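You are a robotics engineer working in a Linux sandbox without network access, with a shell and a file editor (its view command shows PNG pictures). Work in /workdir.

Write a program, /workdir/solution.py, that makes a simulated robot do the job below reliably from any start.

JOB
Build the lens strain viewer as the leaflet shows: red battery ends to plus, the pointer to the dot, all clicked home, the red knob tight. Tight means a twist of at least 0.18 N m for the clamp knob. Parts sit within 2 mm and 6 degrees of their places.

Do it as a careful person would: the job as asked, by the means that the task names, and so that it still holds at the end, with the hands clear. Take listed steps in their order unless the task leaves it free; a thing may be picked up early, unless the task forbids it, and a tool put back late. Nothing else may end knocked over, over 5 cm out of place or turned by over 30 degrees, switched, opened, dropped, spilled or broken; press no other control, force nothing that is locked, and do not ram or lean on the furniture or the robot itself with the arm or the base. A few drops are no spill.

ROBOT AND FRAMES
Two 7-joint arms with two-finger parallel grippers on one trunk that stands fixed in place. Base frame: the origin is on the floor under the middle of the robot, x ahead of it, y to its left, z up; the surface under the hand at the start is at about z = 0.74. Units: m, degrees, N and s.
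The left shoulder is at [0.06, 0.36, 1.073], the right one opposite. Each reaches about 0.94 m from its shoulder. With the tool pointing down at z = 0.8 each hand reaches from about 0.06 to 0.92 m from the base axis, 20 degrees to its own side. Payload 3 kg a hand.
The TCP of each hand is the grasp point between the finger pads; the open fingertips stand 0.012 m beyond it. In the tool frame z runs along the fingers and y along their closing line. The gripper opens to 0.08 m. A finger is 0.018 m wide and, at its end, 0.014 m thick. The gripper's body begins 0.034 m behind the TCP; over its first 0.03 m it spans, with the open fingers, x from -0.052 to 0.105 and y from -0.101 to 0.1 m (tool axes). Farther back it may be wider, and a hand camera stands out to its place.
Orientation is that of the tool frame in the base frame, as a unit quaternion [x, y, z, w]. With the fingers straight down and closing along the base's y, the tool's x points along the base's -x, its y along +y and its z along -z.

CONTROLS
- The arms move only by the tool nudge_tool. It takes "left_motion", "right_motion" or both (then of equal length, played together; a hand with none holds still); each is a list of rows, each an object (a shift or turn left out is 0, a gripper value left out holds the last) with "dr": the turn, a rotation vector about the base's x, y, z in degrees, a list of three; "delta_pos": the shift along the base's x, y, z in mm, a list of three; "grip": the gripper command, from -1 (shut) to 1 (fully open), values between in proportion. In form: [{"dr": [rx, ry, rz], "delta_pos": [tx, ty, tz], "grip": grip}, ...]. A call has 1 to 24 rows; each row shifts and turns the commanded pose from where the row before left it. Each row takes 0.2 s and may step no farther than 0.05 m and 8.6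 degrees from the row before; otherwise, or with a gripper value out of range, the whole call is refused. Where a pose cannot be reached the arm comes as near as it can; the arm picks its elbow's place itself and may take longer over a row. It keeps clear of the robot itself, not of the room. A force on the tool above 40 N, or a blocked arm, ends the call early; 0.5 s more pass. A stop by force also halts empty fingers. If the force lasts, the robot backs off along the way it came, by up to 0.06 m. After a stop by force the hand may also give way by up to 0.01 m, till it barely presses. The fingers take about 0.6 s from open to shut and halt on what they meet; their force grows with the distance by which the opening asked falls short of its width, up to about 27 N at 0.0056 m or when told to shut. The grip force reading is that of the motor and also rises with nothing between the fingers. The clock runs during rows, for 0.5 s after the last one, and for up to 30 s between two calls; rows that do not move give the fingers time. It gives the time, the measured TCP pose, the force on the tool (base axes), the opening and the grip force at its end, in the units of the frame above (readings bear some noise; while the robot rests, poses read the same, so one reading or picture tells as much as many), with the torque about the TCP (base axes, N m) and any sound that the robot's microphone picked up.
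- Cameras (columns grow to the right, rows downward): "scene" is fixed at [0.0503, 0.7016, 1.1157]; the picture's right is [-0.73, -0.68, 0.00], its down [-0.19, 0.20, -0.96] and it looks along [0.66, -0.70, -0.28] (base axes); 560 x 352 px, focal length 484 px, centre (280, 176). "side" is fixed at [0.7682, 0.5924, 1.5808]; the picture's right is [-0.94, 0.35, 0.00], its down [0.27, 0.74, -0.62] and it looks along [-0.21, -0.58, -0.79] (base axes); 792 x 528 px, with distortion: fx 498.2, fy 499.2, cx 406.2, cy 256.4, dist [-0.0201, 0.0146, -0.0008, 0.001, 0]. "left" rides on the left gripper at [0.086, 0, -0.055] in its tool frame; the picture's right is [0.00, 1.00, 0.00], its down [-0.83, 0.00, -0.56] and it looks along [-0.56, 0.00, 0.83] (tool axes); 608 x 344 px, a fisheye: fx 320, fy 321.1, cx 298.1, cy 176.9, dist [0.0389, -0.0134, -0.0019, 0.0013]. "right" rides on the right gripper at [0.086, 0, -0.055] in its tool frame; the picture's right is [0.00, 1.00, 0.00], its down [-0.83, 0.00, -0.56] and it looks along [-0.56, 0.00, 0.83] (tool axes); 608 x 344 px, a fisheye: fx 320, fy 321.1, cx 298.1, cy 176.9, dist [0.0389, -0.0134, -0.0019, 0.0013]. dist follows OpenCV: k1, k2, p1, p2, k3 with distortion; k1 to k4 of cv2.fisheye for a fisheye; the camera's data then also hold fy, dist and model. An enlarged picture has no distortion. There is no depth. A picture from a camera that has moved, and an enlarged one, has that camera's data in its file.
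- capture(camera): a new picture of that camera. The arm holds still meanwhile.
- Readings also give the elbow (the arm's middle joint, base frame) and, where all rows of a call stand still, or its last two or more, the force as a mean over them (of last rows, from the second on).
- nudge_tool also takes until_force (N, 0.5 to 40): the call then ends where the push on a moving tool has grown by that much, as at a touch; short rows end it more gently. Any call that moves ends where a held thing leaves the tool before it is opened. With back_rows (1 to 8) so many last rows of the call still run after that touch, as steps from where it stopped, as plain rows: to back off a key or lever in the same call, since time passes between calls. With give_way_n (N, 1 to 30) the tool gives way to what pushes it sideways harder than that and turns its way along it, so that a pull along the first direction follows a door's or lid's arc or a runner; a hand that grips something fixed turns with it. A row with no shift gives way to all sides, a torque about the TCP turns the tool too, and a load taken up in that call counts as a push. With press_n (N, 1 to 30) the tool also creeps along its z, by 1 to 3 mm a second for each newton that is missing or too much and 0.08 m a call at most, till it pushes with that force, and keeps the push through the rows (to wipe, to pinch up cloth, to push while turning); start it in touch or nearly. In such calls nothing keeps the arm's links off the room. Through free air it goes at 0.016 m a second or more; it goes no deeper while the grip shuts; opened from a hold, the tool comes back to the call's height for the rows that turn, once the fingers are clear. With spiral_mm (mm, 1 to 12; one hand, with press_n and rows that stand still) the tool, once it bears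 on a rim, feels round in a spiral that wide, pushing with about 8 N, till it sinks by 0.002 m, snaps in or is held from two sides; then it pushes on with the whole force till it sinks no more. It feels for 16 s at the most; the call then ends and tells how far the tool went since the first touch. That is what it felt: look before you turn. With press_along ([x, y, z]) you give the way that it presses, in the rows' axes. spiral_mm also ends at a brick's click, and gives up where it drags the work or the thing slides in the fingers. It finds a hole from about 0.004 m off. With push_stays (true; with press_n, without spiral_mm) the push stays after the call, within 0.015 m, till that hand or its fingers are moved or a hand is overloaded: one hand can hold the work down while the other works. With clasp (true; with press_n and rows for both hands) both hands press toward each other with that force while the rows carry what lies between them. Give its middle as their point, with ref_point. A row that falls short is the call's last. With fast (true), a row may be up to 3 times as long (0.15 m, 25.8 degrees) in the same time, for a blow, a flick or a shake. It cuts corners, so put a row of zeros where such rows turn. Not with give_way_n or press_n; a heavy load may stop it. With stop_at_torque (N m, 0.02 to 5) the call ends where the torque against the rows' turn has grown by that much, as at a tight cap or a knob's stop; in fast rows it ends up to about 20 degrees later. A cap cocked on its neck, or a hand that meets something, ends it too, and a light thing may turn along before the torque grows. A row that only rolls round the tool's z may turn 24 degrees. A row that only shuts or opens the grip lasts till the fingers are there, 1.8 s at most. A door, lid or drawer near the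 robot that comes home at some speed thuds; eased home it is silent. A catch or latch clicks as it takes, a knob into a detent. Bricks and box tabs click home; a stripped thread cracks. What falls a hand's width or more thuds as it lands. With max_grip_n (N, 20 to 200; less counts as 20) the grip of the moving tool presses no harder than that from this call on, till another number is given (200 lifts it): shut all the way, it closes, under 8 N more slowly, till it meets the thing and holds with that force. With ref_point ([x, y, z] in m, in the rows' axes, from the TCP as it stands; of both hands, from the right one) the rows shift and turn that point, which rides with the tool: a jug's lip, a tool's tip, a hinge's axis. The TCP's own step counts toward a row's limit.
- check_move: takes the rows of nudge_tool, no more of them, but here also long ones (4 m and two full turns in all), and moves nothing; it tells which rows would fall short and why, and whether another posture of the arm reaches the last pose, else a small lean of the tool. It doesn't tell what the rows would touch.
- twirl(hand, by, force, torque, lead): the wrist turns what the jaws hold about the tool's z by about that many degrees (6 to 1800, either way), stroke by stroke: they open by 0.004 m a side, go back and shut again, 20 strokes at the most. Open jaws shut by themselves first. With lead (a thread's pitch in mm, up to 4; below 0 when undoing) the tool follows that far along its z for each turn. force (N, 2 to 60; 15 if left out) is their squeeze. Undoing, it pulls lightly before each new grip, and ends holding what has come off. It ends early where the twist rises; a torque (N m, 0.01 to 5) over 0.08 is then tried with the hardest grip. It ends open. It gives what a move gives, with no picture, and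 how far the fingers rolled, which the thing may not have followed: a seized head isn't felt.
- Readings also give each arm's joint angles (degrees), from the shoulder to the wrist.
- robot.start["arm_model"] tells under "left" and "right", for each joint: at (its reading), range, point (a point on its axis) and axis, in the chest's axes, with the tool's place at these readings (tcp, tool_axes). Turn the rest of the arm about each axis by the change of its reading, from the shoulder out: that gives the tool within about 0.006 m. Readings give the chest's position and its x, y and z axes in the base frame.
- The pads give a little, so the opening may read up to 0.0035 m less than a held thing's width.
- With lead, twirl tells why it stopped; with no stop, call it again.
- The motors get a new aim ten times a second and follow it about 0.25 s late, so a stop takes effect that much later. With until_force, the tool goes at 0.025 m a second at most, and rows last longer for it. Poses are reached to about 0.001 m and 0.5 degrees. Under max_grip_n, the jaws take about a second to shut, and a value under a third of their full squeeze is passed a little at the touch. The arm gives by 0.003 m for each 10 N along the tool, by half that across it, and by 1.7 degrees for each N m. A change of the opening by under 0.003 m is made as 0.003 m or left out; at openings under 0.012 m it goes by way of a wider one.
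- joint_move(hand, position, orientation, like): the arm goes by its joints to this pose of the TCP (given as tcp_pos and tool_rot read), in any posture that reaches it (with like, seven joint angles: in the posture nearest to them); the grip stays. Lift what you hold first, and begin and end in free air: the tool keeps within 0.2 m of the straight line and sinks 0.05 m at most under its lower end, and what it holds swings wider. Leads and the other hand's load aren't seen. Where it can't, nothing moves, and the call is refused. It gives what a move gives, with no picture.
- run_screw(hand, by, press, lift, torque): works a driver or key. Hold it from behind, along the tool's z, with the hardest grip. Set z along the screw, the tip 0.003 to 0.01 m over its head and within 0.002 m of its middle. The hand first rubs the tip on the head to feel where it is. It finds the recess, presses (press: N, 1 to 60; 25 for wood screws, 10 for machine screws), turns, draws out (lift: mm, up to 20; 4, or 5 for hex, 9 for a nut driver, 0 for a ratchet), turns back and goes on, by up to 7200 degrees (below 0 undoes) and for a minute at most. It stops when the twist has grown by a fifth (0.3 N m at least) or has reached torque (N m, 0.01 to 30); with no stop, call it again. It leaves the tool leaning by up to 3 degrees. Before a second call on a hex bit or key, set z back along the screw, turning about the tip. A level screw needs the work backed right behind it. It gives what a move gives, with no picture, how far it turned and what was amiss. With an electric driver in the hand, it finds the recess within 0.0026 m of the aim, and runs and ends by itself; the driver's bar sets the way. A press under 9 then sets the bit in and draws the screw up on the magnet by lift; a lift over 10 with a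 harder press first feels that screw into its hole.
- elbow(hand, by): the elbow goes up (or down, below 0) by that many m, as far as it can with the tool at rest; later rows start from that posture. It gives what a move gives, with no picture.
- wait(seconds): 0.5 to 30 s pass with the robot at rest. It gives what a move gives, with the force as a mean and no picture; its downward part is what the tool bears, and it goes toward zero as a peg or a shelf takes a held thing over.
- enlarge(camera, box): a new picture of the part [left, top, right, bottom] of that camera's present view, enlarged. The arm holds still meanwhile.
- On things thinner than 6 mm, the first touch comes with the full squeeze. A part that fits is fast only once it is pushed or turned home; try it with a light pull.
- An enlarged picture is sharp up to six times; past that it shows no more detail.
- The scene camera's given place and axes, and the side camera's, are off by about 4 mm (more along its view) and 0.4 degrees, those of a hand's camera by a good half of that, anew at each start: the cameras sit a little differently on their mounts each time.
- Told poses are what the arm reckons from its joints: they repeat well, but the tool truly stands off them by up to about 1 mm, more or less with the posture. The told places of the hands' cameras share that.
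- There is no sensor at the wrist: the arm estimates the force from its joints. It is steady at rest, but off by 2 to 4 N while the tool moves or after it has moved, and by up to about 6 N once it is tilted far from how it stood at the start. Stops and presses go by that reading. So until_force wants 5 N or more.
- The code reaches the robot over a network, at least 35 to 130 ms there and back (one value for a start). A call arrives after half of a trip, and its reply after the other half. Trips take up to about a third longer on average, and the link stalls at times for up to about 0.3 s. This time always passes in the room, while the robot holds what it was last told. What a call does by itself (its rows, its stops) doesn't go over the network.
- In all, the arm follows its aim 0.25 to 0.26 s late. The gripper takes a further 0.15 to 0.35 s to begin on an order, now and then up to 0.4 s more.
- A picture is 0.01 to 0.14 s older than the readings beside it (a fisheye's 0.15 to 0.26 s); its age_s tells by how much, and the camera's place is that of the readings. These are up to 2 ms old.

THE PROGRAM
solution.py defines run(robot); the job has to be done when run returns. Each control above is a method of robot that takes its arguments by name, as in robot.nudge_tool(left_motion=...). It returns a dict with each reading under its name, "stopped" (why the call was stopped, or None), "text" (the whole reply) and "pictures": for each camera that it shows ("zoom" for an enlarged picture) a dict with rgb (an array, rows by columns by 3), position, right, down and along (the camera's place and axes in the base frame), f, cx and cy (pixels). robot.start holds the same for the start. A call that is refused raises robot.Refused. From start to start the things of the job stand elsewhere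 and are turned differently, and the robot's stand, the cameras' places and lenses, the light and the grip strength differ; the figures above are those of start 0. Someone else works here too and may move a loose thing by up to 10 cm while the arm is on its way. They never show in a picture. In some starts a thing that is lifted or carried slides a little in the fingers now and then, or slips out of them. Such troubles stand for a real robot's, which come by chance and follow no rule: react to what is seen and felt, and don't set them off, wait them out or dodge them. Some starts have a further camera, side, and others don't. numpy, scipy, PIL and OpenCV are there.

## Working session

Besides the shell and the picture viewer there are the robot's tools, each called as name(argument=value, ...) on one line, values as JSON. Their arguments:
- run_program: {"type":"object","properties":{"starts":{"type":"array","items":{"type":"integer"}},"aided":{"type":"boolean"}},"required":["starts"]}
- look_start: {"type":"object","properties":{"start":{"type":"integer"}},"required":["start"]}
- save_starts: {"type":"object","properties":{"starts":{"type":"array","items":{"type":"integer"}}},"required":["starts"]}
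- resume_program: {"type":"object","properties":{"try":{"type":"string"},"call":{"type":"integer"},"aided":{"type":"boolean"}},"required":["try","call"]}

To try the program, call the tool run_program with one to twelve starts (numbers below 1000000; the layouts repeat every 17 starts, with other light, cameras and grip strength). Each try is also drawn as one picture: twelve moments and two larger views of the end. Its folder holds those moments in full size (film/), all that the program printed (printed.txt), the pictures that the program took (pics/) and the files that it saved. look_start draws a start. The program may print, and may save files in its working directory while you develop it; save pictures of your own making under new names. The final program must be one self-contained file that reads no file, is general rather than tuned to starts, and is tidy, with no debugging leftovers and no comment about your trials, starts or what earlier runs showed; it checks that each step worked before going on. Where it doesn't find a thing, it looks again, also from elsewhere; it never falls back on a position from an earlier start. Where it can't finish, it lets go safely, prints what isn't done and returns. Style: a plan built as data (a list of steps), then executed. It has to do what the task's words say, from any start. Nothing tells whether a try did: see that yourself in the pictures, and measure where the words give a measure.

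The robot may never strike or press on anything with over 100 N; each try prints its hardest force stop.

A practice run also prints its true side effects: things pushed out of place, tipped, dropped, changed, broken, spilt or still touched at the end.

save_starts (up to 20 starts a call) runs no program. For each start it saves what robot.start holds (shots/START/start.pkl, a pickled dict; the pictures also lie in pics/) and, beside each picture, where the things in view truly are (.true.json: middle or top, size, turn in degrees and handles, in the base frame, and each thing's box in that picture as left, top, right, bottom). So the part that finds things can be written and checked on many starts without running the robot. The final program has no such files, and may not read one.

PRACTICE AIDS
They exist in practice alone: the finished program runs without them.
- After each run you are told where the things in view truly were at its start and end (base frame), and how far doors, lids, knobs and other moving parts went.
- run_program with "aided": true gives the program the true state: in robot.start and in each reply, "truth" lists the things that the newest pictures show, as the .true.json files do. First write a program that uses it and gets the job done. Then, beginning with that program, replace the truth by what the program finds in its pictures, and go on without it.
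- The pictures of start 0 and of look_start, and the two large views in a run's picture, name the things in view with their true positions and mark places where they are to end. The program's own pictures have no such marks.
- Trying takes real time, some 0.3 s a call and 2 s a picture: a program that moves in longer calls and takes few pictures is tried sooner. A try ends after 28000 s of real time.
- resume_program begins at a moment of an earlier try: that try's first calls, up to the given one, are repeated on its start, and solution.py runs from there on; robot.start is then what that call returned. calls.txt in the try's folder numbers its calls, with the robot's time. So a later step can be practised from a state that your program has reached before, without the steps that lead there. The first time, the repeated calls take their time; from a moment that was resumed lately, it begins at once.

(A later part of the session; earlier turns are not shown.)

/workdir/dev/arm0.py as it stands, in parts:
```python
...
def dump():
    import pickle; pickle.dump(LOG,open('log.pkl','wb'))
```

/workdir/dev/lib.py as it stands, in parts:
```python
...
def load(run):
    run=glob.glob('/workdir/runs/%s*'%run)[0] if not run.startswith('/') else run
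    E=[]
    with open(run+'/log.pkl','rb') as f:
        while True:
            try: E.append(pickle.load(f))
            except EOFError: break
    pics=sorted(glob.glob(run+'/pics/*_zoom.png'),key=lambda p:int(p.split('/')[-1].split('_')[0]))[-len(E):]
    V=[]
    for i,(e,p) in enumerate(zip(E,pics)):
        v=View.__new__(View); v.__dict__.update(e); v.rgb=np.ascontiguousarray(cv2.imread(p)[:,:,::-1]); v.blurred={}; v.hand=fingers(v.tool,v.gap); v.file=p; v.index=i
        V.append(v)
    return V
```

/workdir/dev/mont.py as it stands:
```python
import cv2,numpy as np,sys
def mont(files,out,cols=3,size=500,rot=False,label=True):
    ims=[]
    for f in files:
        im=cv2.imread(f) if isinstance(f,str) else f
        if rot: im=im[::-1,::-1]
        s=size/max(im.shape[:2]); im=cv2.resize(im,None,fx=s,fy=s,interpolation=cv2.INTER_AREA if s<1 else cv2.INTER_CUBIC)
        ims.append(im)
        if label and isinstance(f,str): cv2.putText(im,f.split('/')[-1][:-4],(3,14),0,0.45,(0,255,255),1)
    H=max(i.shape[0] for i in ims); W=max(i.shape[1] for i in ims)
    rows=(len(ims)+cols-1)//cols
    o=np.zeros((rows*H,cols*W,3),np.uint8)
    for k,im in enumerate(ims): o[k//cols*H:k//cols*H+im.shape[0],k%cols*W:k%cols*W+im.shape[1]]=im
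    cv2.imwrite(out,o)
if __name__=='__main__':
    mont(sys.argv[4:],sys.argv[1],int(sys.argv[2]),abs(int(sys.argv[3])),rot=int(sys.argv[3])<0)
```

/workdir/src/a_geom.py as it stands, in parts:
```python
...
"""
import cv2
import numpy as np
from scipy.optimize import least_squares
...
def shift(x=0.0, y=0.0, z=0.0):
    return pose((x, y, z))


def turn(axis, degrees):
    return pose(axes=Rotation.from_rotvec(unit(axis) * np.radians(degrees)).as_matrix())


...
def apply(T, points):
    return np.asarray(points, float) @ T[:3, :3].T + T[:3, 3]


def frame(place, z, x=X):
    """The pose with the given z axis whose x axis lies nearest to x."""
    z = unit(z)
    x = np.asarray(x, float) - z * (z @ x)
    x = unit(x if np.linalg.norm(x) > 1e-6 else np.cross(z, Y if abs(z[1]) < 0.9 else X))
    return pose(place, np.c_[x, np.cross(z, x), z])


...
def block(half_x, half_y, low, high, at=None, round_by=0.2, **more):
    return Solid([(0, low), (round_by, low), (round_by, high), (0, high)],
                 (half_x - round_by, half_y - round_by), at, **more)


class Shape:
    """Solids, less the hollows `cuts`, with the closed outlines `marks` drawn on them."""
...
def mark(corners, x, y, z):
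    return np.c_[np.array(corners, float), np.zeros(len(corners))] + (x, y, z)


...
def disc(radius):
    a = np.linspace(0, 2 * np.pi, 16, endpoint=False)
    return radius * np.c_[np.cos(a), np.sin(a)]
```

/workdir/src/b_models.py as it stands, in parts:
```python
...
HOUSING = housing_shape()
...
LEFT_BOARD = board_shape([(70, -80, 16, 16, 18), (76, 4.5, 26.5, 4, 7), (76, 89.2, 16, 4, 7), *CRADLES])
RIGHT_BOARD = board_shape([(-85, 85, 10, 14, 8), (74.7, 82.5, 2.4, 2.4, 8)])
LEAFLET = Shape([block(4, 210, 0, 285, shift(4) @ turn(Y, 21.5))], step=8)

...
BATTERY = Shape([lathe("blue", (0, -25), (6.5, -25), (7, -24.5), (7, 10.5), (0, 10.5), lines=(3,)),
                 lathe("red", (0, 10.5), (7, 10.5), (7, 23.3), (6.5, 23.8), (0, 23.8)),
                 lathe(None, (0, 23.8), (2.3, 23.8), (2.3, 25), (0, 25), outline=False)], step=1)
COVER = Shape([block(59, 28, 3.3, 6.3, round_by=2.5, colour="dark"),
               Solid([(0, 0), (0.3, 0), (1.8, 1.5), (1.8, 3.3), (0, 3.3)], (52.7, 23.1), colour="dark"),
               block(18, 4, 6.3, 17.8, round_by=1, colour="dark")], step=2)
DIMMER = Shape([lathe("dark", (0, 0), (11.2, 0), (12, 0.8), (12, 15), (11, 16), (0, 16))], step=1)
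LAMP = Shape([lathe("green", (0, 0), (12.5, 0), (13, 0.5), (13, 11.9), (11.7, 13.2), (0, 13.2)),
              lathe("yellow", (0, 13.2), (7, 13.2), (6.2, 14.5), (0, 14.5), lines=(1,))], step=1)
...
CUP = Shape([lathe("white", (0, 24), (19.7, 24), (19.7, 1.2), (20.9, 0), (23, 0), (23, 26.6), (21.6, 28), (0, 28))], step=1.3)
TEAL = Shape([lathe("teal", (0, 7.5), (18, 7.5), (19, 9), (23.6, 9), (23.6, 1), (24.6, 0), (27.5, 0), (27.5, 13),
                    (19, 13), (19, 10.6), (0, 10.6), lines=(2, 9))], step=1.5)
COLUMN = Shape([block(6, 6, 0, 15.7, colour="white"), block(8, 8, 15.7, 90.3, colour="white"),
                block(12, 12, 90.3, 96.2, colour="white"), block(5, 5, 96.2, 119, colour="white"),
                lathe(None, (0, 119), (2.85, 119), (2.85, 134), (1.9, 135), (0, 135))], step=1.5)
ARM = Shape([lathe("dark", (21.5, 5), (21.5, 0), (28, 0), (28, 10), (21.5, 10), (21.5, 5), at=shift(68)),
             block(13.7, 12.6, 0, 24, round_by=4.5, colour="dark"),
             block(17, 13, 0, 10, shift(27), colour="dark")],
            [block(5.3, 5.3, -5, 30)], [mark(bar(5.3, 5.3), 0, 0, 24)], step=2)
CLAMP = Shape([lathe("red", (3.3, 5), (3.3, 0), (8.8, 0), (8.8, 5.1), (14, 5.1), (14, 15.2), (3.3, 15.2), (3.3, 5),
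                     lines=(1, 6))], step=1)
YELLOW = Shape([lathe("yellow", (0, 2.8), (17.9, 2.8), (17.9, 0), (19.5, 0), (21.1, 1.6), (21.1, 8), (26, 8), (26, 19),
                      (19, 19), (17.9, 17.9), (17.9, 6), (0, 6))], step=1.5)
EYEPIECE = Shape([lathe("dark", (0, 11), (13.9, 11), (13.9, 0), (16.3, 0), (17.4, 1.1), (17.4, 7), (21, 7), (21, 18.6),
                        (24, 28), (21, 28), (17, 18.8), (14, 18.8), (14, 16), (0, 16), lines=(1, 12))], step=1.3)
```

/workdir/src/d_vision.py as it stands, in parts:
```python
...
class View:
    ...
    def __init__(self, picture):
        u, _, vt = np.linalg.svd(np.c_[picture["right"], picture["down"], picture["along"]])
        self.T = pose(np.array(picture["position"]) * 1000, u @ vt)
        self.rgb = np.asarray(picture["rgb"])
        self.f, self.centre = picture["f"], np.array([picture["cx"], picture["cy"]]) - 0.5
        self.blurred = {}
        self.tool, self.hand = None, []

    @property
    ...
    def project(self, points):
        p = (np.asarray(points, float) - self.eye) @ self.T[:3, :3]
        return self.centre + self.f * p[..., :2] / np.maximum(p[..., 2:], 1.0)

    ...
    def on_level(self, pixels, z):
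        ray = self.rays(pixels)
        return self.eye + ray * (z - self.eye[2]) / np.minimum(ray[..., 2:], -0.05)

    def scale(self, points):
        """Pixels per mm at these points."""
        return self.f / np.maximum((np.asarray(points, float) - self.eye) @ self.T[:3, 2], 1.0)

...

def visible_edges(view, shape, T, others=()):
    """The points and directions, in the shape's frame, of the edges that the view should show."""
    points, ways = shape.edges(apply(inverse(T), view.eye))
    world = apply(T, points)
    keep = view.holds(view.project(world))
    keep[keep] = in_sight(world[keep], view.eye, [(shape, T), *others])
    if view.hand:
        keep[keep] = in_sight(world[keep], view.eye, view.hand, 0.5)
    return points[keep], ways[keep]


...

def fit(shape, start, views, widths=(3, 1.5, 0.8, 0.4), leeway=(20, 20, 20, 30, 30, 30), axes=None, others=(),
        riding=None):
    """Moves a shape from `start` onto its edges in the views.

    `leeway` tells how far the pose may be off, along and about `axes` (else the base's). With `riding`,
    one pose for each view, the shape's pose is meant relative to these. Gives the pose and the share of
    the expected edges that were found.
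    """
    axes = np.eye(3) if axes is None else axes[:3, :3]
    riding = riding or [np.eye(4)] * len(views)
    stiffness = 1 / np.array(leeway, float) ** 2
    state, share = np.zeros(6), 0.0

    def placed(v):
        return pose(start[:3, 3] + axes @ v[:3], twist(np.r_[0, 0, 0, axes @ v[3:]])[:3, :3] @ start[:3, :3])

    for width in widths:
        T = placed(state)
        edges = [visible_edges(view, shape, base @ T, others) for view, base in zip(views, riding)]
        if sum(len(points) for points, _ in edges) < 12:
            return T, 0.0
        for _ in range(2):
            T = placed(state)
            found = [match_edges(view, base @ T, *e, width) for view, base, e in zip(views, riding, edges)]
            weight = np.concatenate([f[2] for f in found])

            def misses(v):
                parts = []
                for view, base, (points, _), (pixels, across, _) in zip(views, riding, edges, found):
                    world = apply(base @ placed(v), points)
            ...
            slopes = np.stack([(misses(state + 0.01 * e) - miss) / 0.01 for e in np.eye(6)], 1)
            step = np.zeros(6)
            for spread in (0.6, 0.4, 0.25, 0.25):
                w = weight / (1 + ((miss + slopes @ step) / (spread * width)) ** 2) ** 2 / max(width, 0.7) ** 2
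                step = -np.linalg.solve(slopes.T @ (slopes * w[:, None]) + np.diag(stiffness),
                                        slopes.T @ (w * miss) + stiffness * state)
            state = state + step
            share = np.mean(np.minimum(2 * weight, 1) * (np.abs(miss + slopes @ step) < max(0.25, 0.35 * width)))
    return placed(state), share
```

View /workdir/pics/m.png

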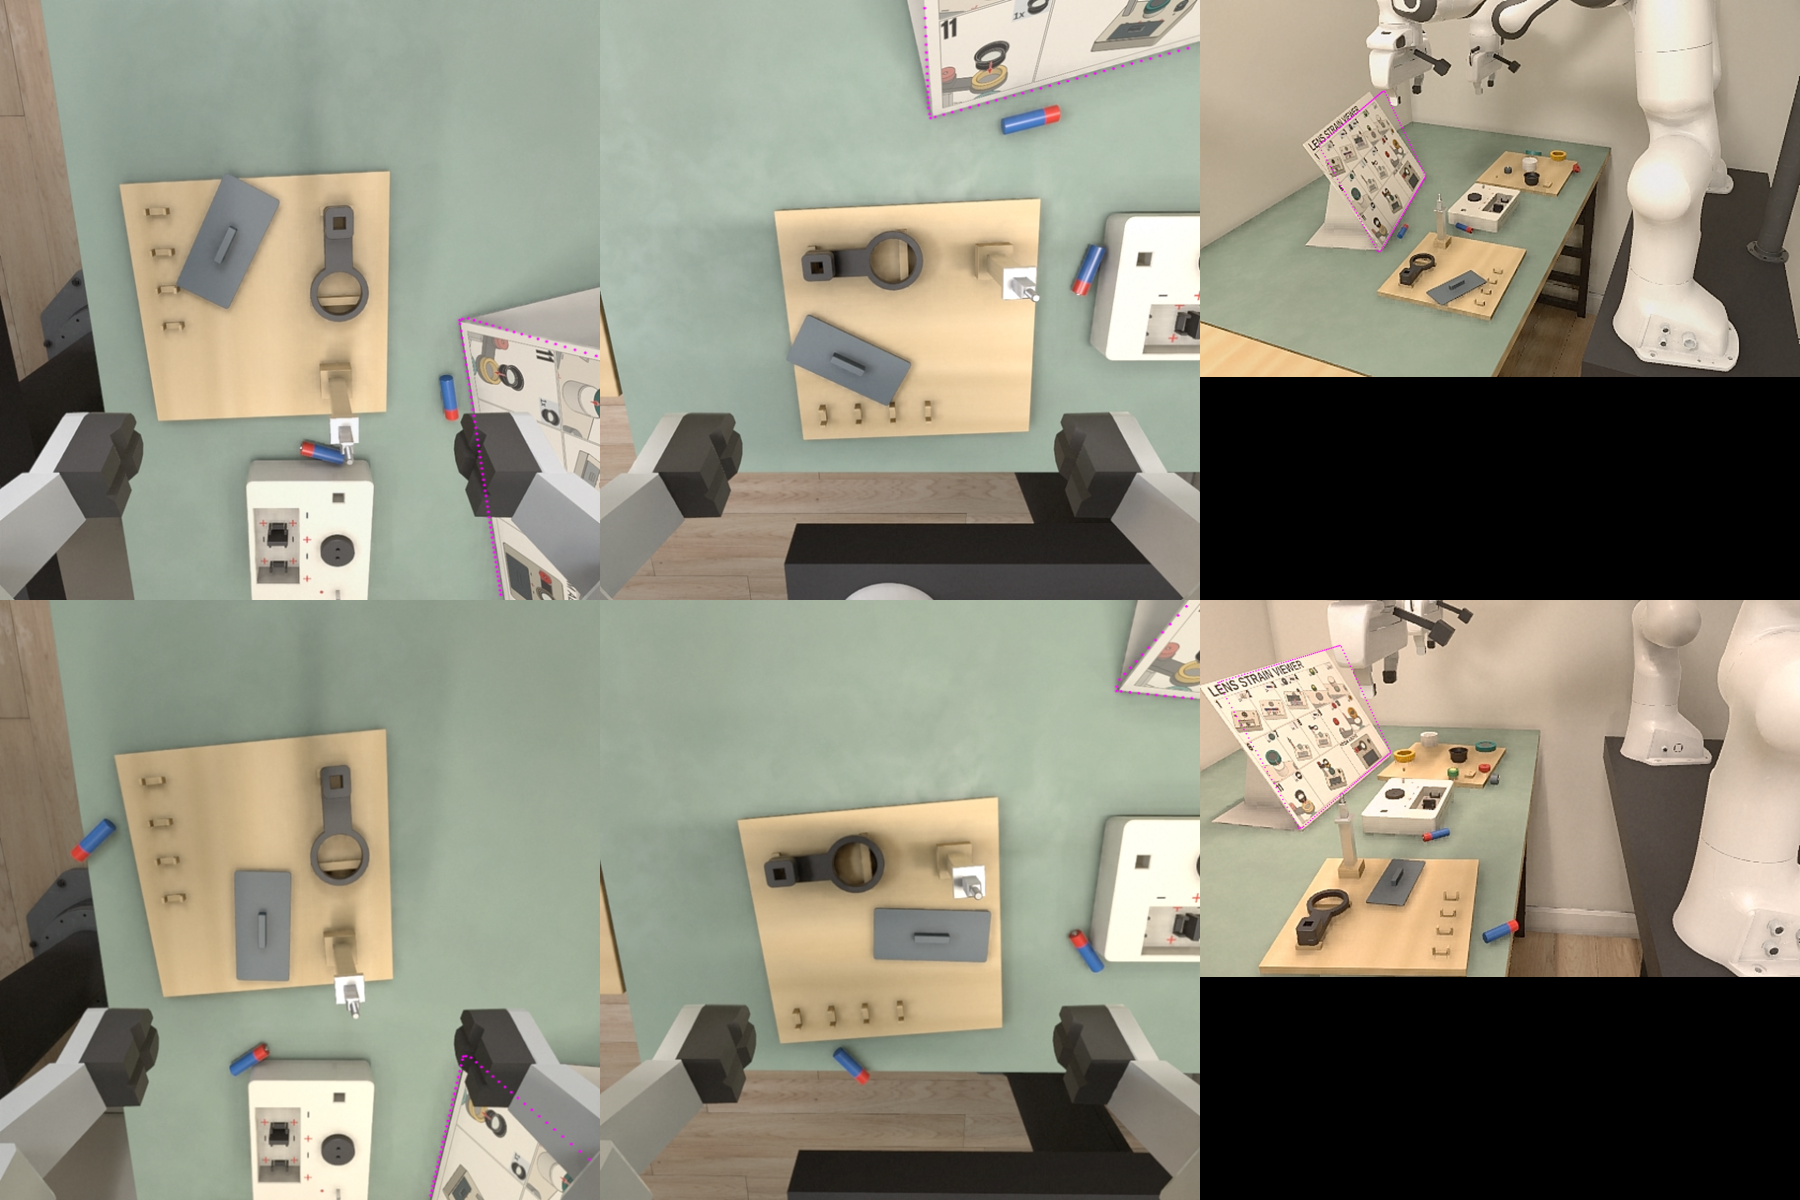

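```bash
cd /workdir && python - <<'E'
s=open('src/b_models.py').read()
s=s.replace("LEAFLET = Shape([block(4, 210, 0, 285, shift(4) @ turn(Y, 21.5))], step=8)","LEAFLET = Shape([block(2, 210, 0, 297, shift(2) @ turn(Y, 27)), block(60, 205, 0, 130, shift(134), outline=False)], step=8)")
open('src/b_models.py','w').write(s)
s=open('dev/lib.py').read()
s+='''
import json
def truths(s):
    """all things of layout s (start positions), name -> list of dicts"""
    out={}
    def add(t):
        L=out.setdefault(t['name'],[])
        if all(np.linalg.norm(np.subtract(t['centre'],u['centre']))>0.005 for u in L): L.append(t)
    for f in glob.glob(f'/workdir/shots/{s%17}/pics/*.true.json'):
        j=json.load(open(f))
        for t in (j if isinstance(j,list) else j['things']): add(t)
    return out
def tpose(t,shape):
    """pose from a truth entry, for upright things"""
    c=np.array(t['centre'])*1000; n=t['name']
    if shape is BATTERY: return frame(c,turn(Z,t['yaw'])[:3,0],Z)
    if shape is HOUSING: return shift(c[0],c[1],778)
    if 'board' in n: return shift(c[0],c[1],752)@turn(Z,t['yaw']+90)
    if 'leaflet' in n: return shift(c[0],c[1],740)@turn(Z,t['yaw']+90)@shift(-96.5)
    return shift(*c)@turn(Z,t['yaw'])@shift(*-shape.middle)@shift(z=3.9*(shape is LAMP))
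SH={'battery':BATTERY,'battery cover':COVER,'dimmer knob':DIMMER,'lamp module':LAMP,'diffuser cup':CUP,'teal filter ring':TEAL,'square column':COLUMN,'filter arm':ARM,'clamp knob':CLAMP,'yellow filter ring':YELLOW,'eyepiece':EYEPIECE,
'viewer housing':HOUSING,'left strain viewer parts board':LEFT_BOARD,'right strain viewer parts board':RIGHT_BOARD,'strain viewer leaflet':LEAFLET}
'''
open('dev/lib.py','w').write(s)
E
cat > dev/col.py <<'E'
from lib import *
def sil(v,pieces,T,col=0):
    m=np.zeros(v.rgb.shape[:2],np.uint8)
    for c,p in pieces:
        w=apply(T,p)
        if ((w-v.eye)@v.T[:3,2]).min()<10: continue
        if col==0 or c==col: cv2.fillConvexPoly(m,cv2.convexHull(np.round(v.project(w)).astype(np.int32)),1)
    return m
er=lambda m,k:cv2.erode(m,np.ones((2*k+1,2*k+1),np.uint8)); di=lambda m,k:cv2.dilate(m,np.ones((2*k+1,2*k+1),np.uint8))
rng=np.random.default_rng(0); D=[]
for run,s in [('012_start%d'%s,s) for s in range(17,26)]+[('009',8),('011',2)]:
    TT=truths(s); B=[(n,SH[n],tpose(t,SH[n]),t) for n in SH for t in TT.get(n,[])]
    H=[b for b in B if b[1] is HOUSING][0][2]; line=[]
    for v in load(run):
        if v.tag.split()[0] not in('survey','first','pre','housing','board','rboard','column'): continue
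        im=np.log(cv2.GaussianBlur(v.rgb.astype(np.float32),(0,0),1)+4); k=int(round(2*v.scale(v.point)))
        S=[sil(v,sh.pieces,T) for n,sh,T,t in B]; hand=di(sum(sil(v,sh.pieces,T) for sh,T in v.hand),12)
        yy,xx=np.mgrid[:608,:608]; P=v.on_level(np.stack([xx,yy],-1),740)-H[:3,3]
        table=(P[...,0]>-220)&(P[...,0]<300)&(P[...,1]>-560)&(P[...,1]<480)&(di(sum(S),2*k)==0)&(hand==0)
        M={'table':table}
        for i,(n,sh,T,t) in enumerate(B):
            if t['tilt']>12 or 'leaflet' in n or n=='square column': continue
            oth=di(sum(m for j,m in enumerate(S) if j!=i and 'board' not in B[j][0]),k)+hand
            if 'board' in n: M['wood']=M.get('wood',False)|((er(S[i],2*k)>0)&(oth==0)); continue
            for c in {c for c,p in sh.pieces if c}:
                m=er(sil(v,sh.pieces,T,c),k); o=sum(sil(v,sh.pieces,T,c2) for c2 in {c for c,p in sh.pieces if c} if c2!=c and (c,c2) not in(('yellow','green'),('dark','white')))
                if sh in(TEAL,YELLOW,EYEPIECE,ARM):
                    z={TEAL:13,YELLOW:19,EYEPIECE:18,ARM:10}[sh]; o=o+sil(v,[(0,mark(disc(22 if sh is not EYEPIECE else 15),68*(sh is ARM),0,z))],T)
                key=n.split()[0 if n!='battery cover' else 1]+' '+c
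                M[key]=M.get(key,False)|((m>0)&(oth==0)&(di(np.uint8(o+0*m),k)==0))
        if table.sum()<3000: continue
        ref=np.median(im[table],0); line.append((v.side[0],round(float(ref[0]-ref[1]),2),round(float(ref[2]-ref[1]),2),int(np.exp(ref[1]))))
        for key,m in M.items():
            px=im[m]
            if len(px)>10: D.append((key,px[rng.integers(0,len(px),200)],ref,s,v.tag))
    print(s,line[:4],line[-2:])
pickle.dump(D,open('/tmp/col.pkl','wb'))
for key in sorted({d[0] for d in D}):
    x=np.concatenate([d[1]-d[2] for d in D if d[0]==key]); f=np.c_[x[:,0]-x[:,1],x[:,2]-x[:,1],x.mean(1)]
    print('%-16s'%key,len(x),*[np.percentile(f[:,i],[1,10,50,90,99]) for i in range(3)])
E
cd dev && python col.py
```

```text
17 [('l', -0.1, -0.13, 146), ('l', -0.1, -0.13, 133), ('l', -0.1, -0.12, 146), ('l', -0.1, -0.12, 147)] [('r', -0.12, -0.13, 112), ('r', -0.12, -0.13, 115)]
18 [('l', -0.01, -0.2, 185), ('l', -0.02, -0.2, 170), ('l', -0.02, -0.19, 185), ('l', -0.02, -0.19, 175)] [('r', -0.03, -0.18, 126), ('r', -0.04, -0.18, 121)]
19 [('l', -0.1, -0.1, 145), ('l', -0.1, -0.1, 166), ('l', -0.1, -0.1, 162), ('l', -0.09, -0.1, 157)] [('r', -0.16, -0.06, 158), ('r', -0.15, -0.06, 151)]
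20 [('l', -0.11, -0.12, 147), ('l', -0.1, -0.11, 148), ('l', -0.11, -0.11, 155), ('l', -0.1, -0.11, 175)] [('r', -0.09, -0.15, 157), ('r', -0.08, -0.15, 172)]
21 [('l', -0.1, -0.13, 155), ('l', -0.1, -0.12, 180), ('l', -0.11, -0.13, 181), ('l', -0.1, -0.12, 177)] [('r', -0.03, -0.19, 126), ('r', -0.03, -0.19, 127)]
22 [('l', -0.1, -0.16, 144), ('l', -0.1, -0.15, 159), ('l', -0.1, -0.16, 153), ('l', -0.1, -0.15, 167)] [('r', -0.08, -0.16, 124), ('r', -0.09, -0.16, 133)]
23 [('l', -0.17, -0.09, 167), ('l', -0.17, -0.08, 182), ('l', -0.17, -0.08, 181), ('l', -0.17, -0.09, 198)] [('r', -0.18, -0.11, 149), ('r', -0.18, -0.1, 139)]
24 [('l', -0.11, -0.17, 129), ('l', -0.11, -0.16, 144), ('l', -0.11, -0.16, 143), ('l', -0.1, -0.16, 142)] [('r', -0.09, -0.19, 112), ('r', -0.09, -0.18, 124)]
25 [('l', -0.07, -0.17, 153), ('l', -0.07, -0.16, 168), ('l', -0.07, -0.16, 166), ('l', -0.07, -0.16, 173)] [('r', -0.04, -0.18, 147), ('r', -0.04, -0.18, 148)]
8 [('l', -0.09, -0.13, 152), ('l', -0.07, -0.13, 150), ('l', -0.08, -0.13, 154), ('l', -0.08, -0.13, 143)] [('r', -0.07, -0.2, 62), ('r', -0.0, -0.13, 128)]
2 [('l', -0.04, -0.13, 118), ('l', -0.03, -0.12, 129), ('l', -0.03, -0.12, 142), ('l', -0.03, -0.13, 118)] [('r', -0.12, -0.1, 110), ('r', -0.11, -0.09, 128)]
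battery blue     6200 [-0.61 -0.51 -0.29  0.02  0.31] [-0.05  0.38  0.62  0.7   0.78] [-0.91 -0.67 -0.43 -0.01  0.35]
battery red      6800 [0.15 0.4  1.11 1.45 1.57] [-0.41 -0.29 -0.08  0.06  0.29] [-1.2  -0.9  -0.52 -0.06  0.2 ]
clamp red        8000 [0.39 0.75 1.01 1.22 1.48] [-0.36 -0.21 -0.    0.07  0.09] [-1.62 -0.74 -0.26  0.05  0.19]
cover dark       8000 [-0.    0.03  0.06  0.08  0.25] [-0.12  0.12  0.15  0.16  0.19] [-0.98 -0.49 -0.27  0.07  0.21]
diffuser white   6200 [0.05 0.09 0.15 0.22 0.26] [-0.14 -0.05  0.06  0.08  0.15] [-0.28  0.06  0.48  0.65  0.85]
dimmer dark      7000 [0.02 0.04 0.08 0.21 0.29] [-0.25 -0.08  0.13  0.15  0.17] [-1.04 -0.76 -0.23  0.11  0.55]
eyepiece dark    7600 [0.04 0.12 0.17 0.3  0.36] [-0.31 -0.18  0.06  0.12  0.18] [-2.2  -1.81 -1.22 -0.6  -0.18]
filter dark      9200 [0.08 0.13 0.17 0.3  0.38] [-0.31 -0.18  0.08  0.11  0.14] [-2.46 -1.44 -0.75 -0.38 -0.  ]
lamp green       3600 [-0.58 -0.49 -0.31 -0.03  0.17] [-0.63 -0.53 -0.34 -0.18 -0.13] [-0.99 -0.86 -0.35 -0.02  0.1 ]
lamp yellow      3200 [-0.32  0.02  0.16  0.21  0.24] [-0.6  -0.54 -0.44 -0.29 -0.12] [-0.24  0.05  0.4   0.53  0.55]
table            21400 [-0.03 -0.01 -0.    0.01  0.15] [-0.05 -0.02 -0.    0.01  0.05] [-0.59 -0.2   0.    0.14  0.45]
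teal teal        4600 [-0.92 -0.83 -0.55 -0.06  0.26] [-0.24 -0.09  0.08  0.1   0.16] [-0.99 -0.75 -0.39 -0.07  0.55]
viewer dark      18800 [0.04 0.13 0.16 0.2  0.27] [-0.09 -0.01  0.07  0.11  0.14] [-1.97 -1.42 -0.66  0.45  0.67]
viewer white     19400 [0.02 0.07 0.15 0.17 0.26] [-0.09 -0.04  0.03  0.08  0.18] [-0.57 -0.19  0.43  0.64  0.75]
wood             21000 [0.12 0.25 0.27 0.29 0.35] [-0.37 -0.22 -0.19 -0.16 -0.12] [-0.6  -0.08  0.22  0.4   0.89]
yellow yellow    4000 [0.19 0.33 0.42 0.49 0.54] [-1.76 -1.52 -1.   -0.51 -0.26] [-0.97 -0.75 -0.23  0.17  0.42]
```

```bash
cd /workdir
mv src/e_arm.py src/g_arm.py
python - <<'E'
s=open('/workdir/src/d_vision.py').read()
s=s.replace('''        self.blurred = {}
        self.tool, self.hand = None, []
''','''        self.blurred, self.maps = {}, None
        self.tool, self.hand, self.cast = None, [], None
''')
s=s.replace('''

def visible_edges(''','''
    def colours(self):
        if self.maps is None:
            self.maps = colour_maps(self.rgb, self.cast)
            hidden = cv2.dilate(self.cover(self.hand), np.ones((21, 21), np.uint8))
            self.maps["seen"] = 1 - hidden.astype(np.float32)
        return self.maps

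    def cover(self, bodies, colours=None):
        """The pixels on which the bodies, or their pieces of these colours, fall."""
        mask = np.zeros(self.rgb.shape[:2], np.uint8)
        for shape, T in bodies:
            for colour, piece in shape.pieces:
                points = apply(T, piece)
                points = points[(points - self.eye) @ self.T[:3, 2] > 10]
                if len(points) and (colours is None or colour in colours):
                    cv2.fillConvexPoly(mask, cv2.convexHull(self.project(points).round().astype(np.int32)), 1)
        return mask

    def read(self, picture, points):
        """A map's values where a two-dimensional array of points falls; 0 outside the picture."""
        pixels = self.project(points).astype(np.float32)
        return cv2.remap(picture, pixels[..., 0], pixels[..., 1], cv2.INTER_LINEAR)


def ramp(value, none, full):
    return np.clip((value - none) / (full - none), 0, 1)


def tints(rgb):
    """Red over green, blue over green and brightness, as logarithms."""
    r, g, b = cv2.split(np.log(cv2.GaussianBlur(rgb.astype(np.float32), (0, 0), 1) + 4))
    return r - g, b - g, (r + g + b) / 3


def table_tint(rgb):
    """How a camera renders the green table, from a picture that shows much of it."""
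    tint = np.stack(tints(rgb)[:2], -1).reshape(-1, 2)
    tint = tint[(tint[:, 0] < 0.07) & (tint[:, 1] < 0.02) & (tint.sum(1) < -0.08)]
    for reach in (0.15, 0.06, 0.03):
        tint = tint[np.linalg.norm(tint - np.median(tint, 0), axis=1) < reach]
    return np.median(tint, 0)


def colour_maps(rgb, cast):
    """For each colour of the job, how well each pixel agrees with it, from 0 to 1."""
    red, blue, light = tints(rgb)
    red, blue = red - cast[0], blue - cast[1]
    table = ramp(np.hypot(red - 0.01, blue + 0.01), 0.11, 0.06)
    wood = ramp(red - blue, 0.26, 0.36) * ramp(np.abs(red + 0.7 * blue - 0.13), 0.2, 0.12) * ramp(blue, -0.65, -0.5)
    sums = [cv2.GaussianBlur(cv2.resize(m, None, fx=0.125, fy=0.125, interpolation=cv2.INTER_AREA), (0, 0), 5)
            for m in (table * light + wood * (light - 0.25), table + wood)]
    ground = (sums[0] + 0.05 * (sums[0].sum() + 5) / (sums[1].sum() + 1)) / (sums[1] + 0.05)
    light = light - cv2.resize(ground, light.shape[::-1])
    grey = (1 - table) * ramp(red - blue, 0.36, 0.26) * ramp(red, -0.12, -0.04) * ramp(blue, 0.36, 0.26) * ramp(red + blue, 0, 0.08)
    black = ramp(light, -0.55, -0.8) * ramp(np.hypot(red - 0.2, blue), 0.45, 0.35)
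    pale = ramp(light - 2.5 * (blue - red + 0.1), -0.2, 0.05)
    return {"table": table * (1 - black), "wood": wood * (1 - black), "grey": grey,
            "white": grey * pale, "dark": np.maximum(black, grey * (1 - pale)),
            "blue": ramp(blue, 0.25, 0.4) * ramp(blue - red, 0.2, 0.4),
            "red": ramp(red, 0.5, 0.7) * ramp(red + blue, 0.1, 0.35),
            "yellow": ramp(red + blue, -0.12, -0.25) * ramp(red, -0.02, 0.08) * ramp(blue, -0.25, -0.35),
            "green": ramp(red + blue, -0.15, -0.3) * ramp(red, 0.08, -0.02) * ramp(blue - 0.15 * red, -0.1, -0.18),
            "teal": ramp(red, -0.1, -0.25) * ramp(blue - 0.15 * red, -0.18, -0.1) * ramp(blue + 0.2 * red, 0.3, 0.2)}


def visible_edges(''')
s=s.replace('''one pose for each view, the shape's pose is meant relative to these. Gives the pose and the share of
    the expected edges that were found.''','''one pose for each view, the shape's pose is meant relative to these.''')
s=s.replace("            return T, 0.0\n","            return Match(T, 0.0, 0.0)\n").replace("    return placed(state), share\n","    return Match(placed(state), share, (2 * share - 1) * len(miss) * shape.step)\n")
s=s.replace('''def fit(shape''','''Match = namedtuple("Match", "T share surplus")  # the share of the expected edges found; their length less the missing


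def fit(shape''')
open('/workdir/src/d_vision.py','w').write(s)
s=open('/workdir/src/a_geom.py').read()
s=s.replace('import cv2\n','from collections import namedtuple\nfrom dataclasses import dataclass\n\nimport cv2\n')
open('/workdir/src/a_geom.py','w').write(s)
s=open('/workdir/dev/lib.py').read()
s=s.replace("v.blurred={};","v.blurred={}; v.maps=None;").replace("        V.append(v)\n","        V.append(v)\n    for v in V:\n        if getattr(v,'cast',None) is None: v.cast=table_tint([u for u in V if u.side==v.side][0].rgb)\n")
open('/workdir/dev/lib.py','w').write(s)
E
cat > /tmp/a.py <<'E'
import sys; sys.path.insert(0,'/workdir/dev')
from lib import *
C=dict(table=(60,80,60),wood=(90,140,170),white=(255,255,255),dark=(160,0,160),blue=(255,60,0),red=(0,0,255),yellow=(0,255,255),green=(0,255,0),teal=(255,255,0))
def cls(v):
    m=v.colours(); return np.clip(sum(m[k][...,None]*np.array(c) for k,c in C.items())*(0.5+0.5*m['seen'][...,None]),0,255).astype(np.uint8)
ims=[]
for r,ii in (('012_start17',(3,7)),('012_start21',(5,)),('012_start23',(1,6)),('009',(8,18,23,28,33,38)),('011',(16,22,28,34))):
    V=load(r); ims+=[cls(V[i]) for i in ii]
mont(ims,'/workdir/pics/m.png',5,360)
E
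python /tmp/a.py
```

```text
(no output)
```

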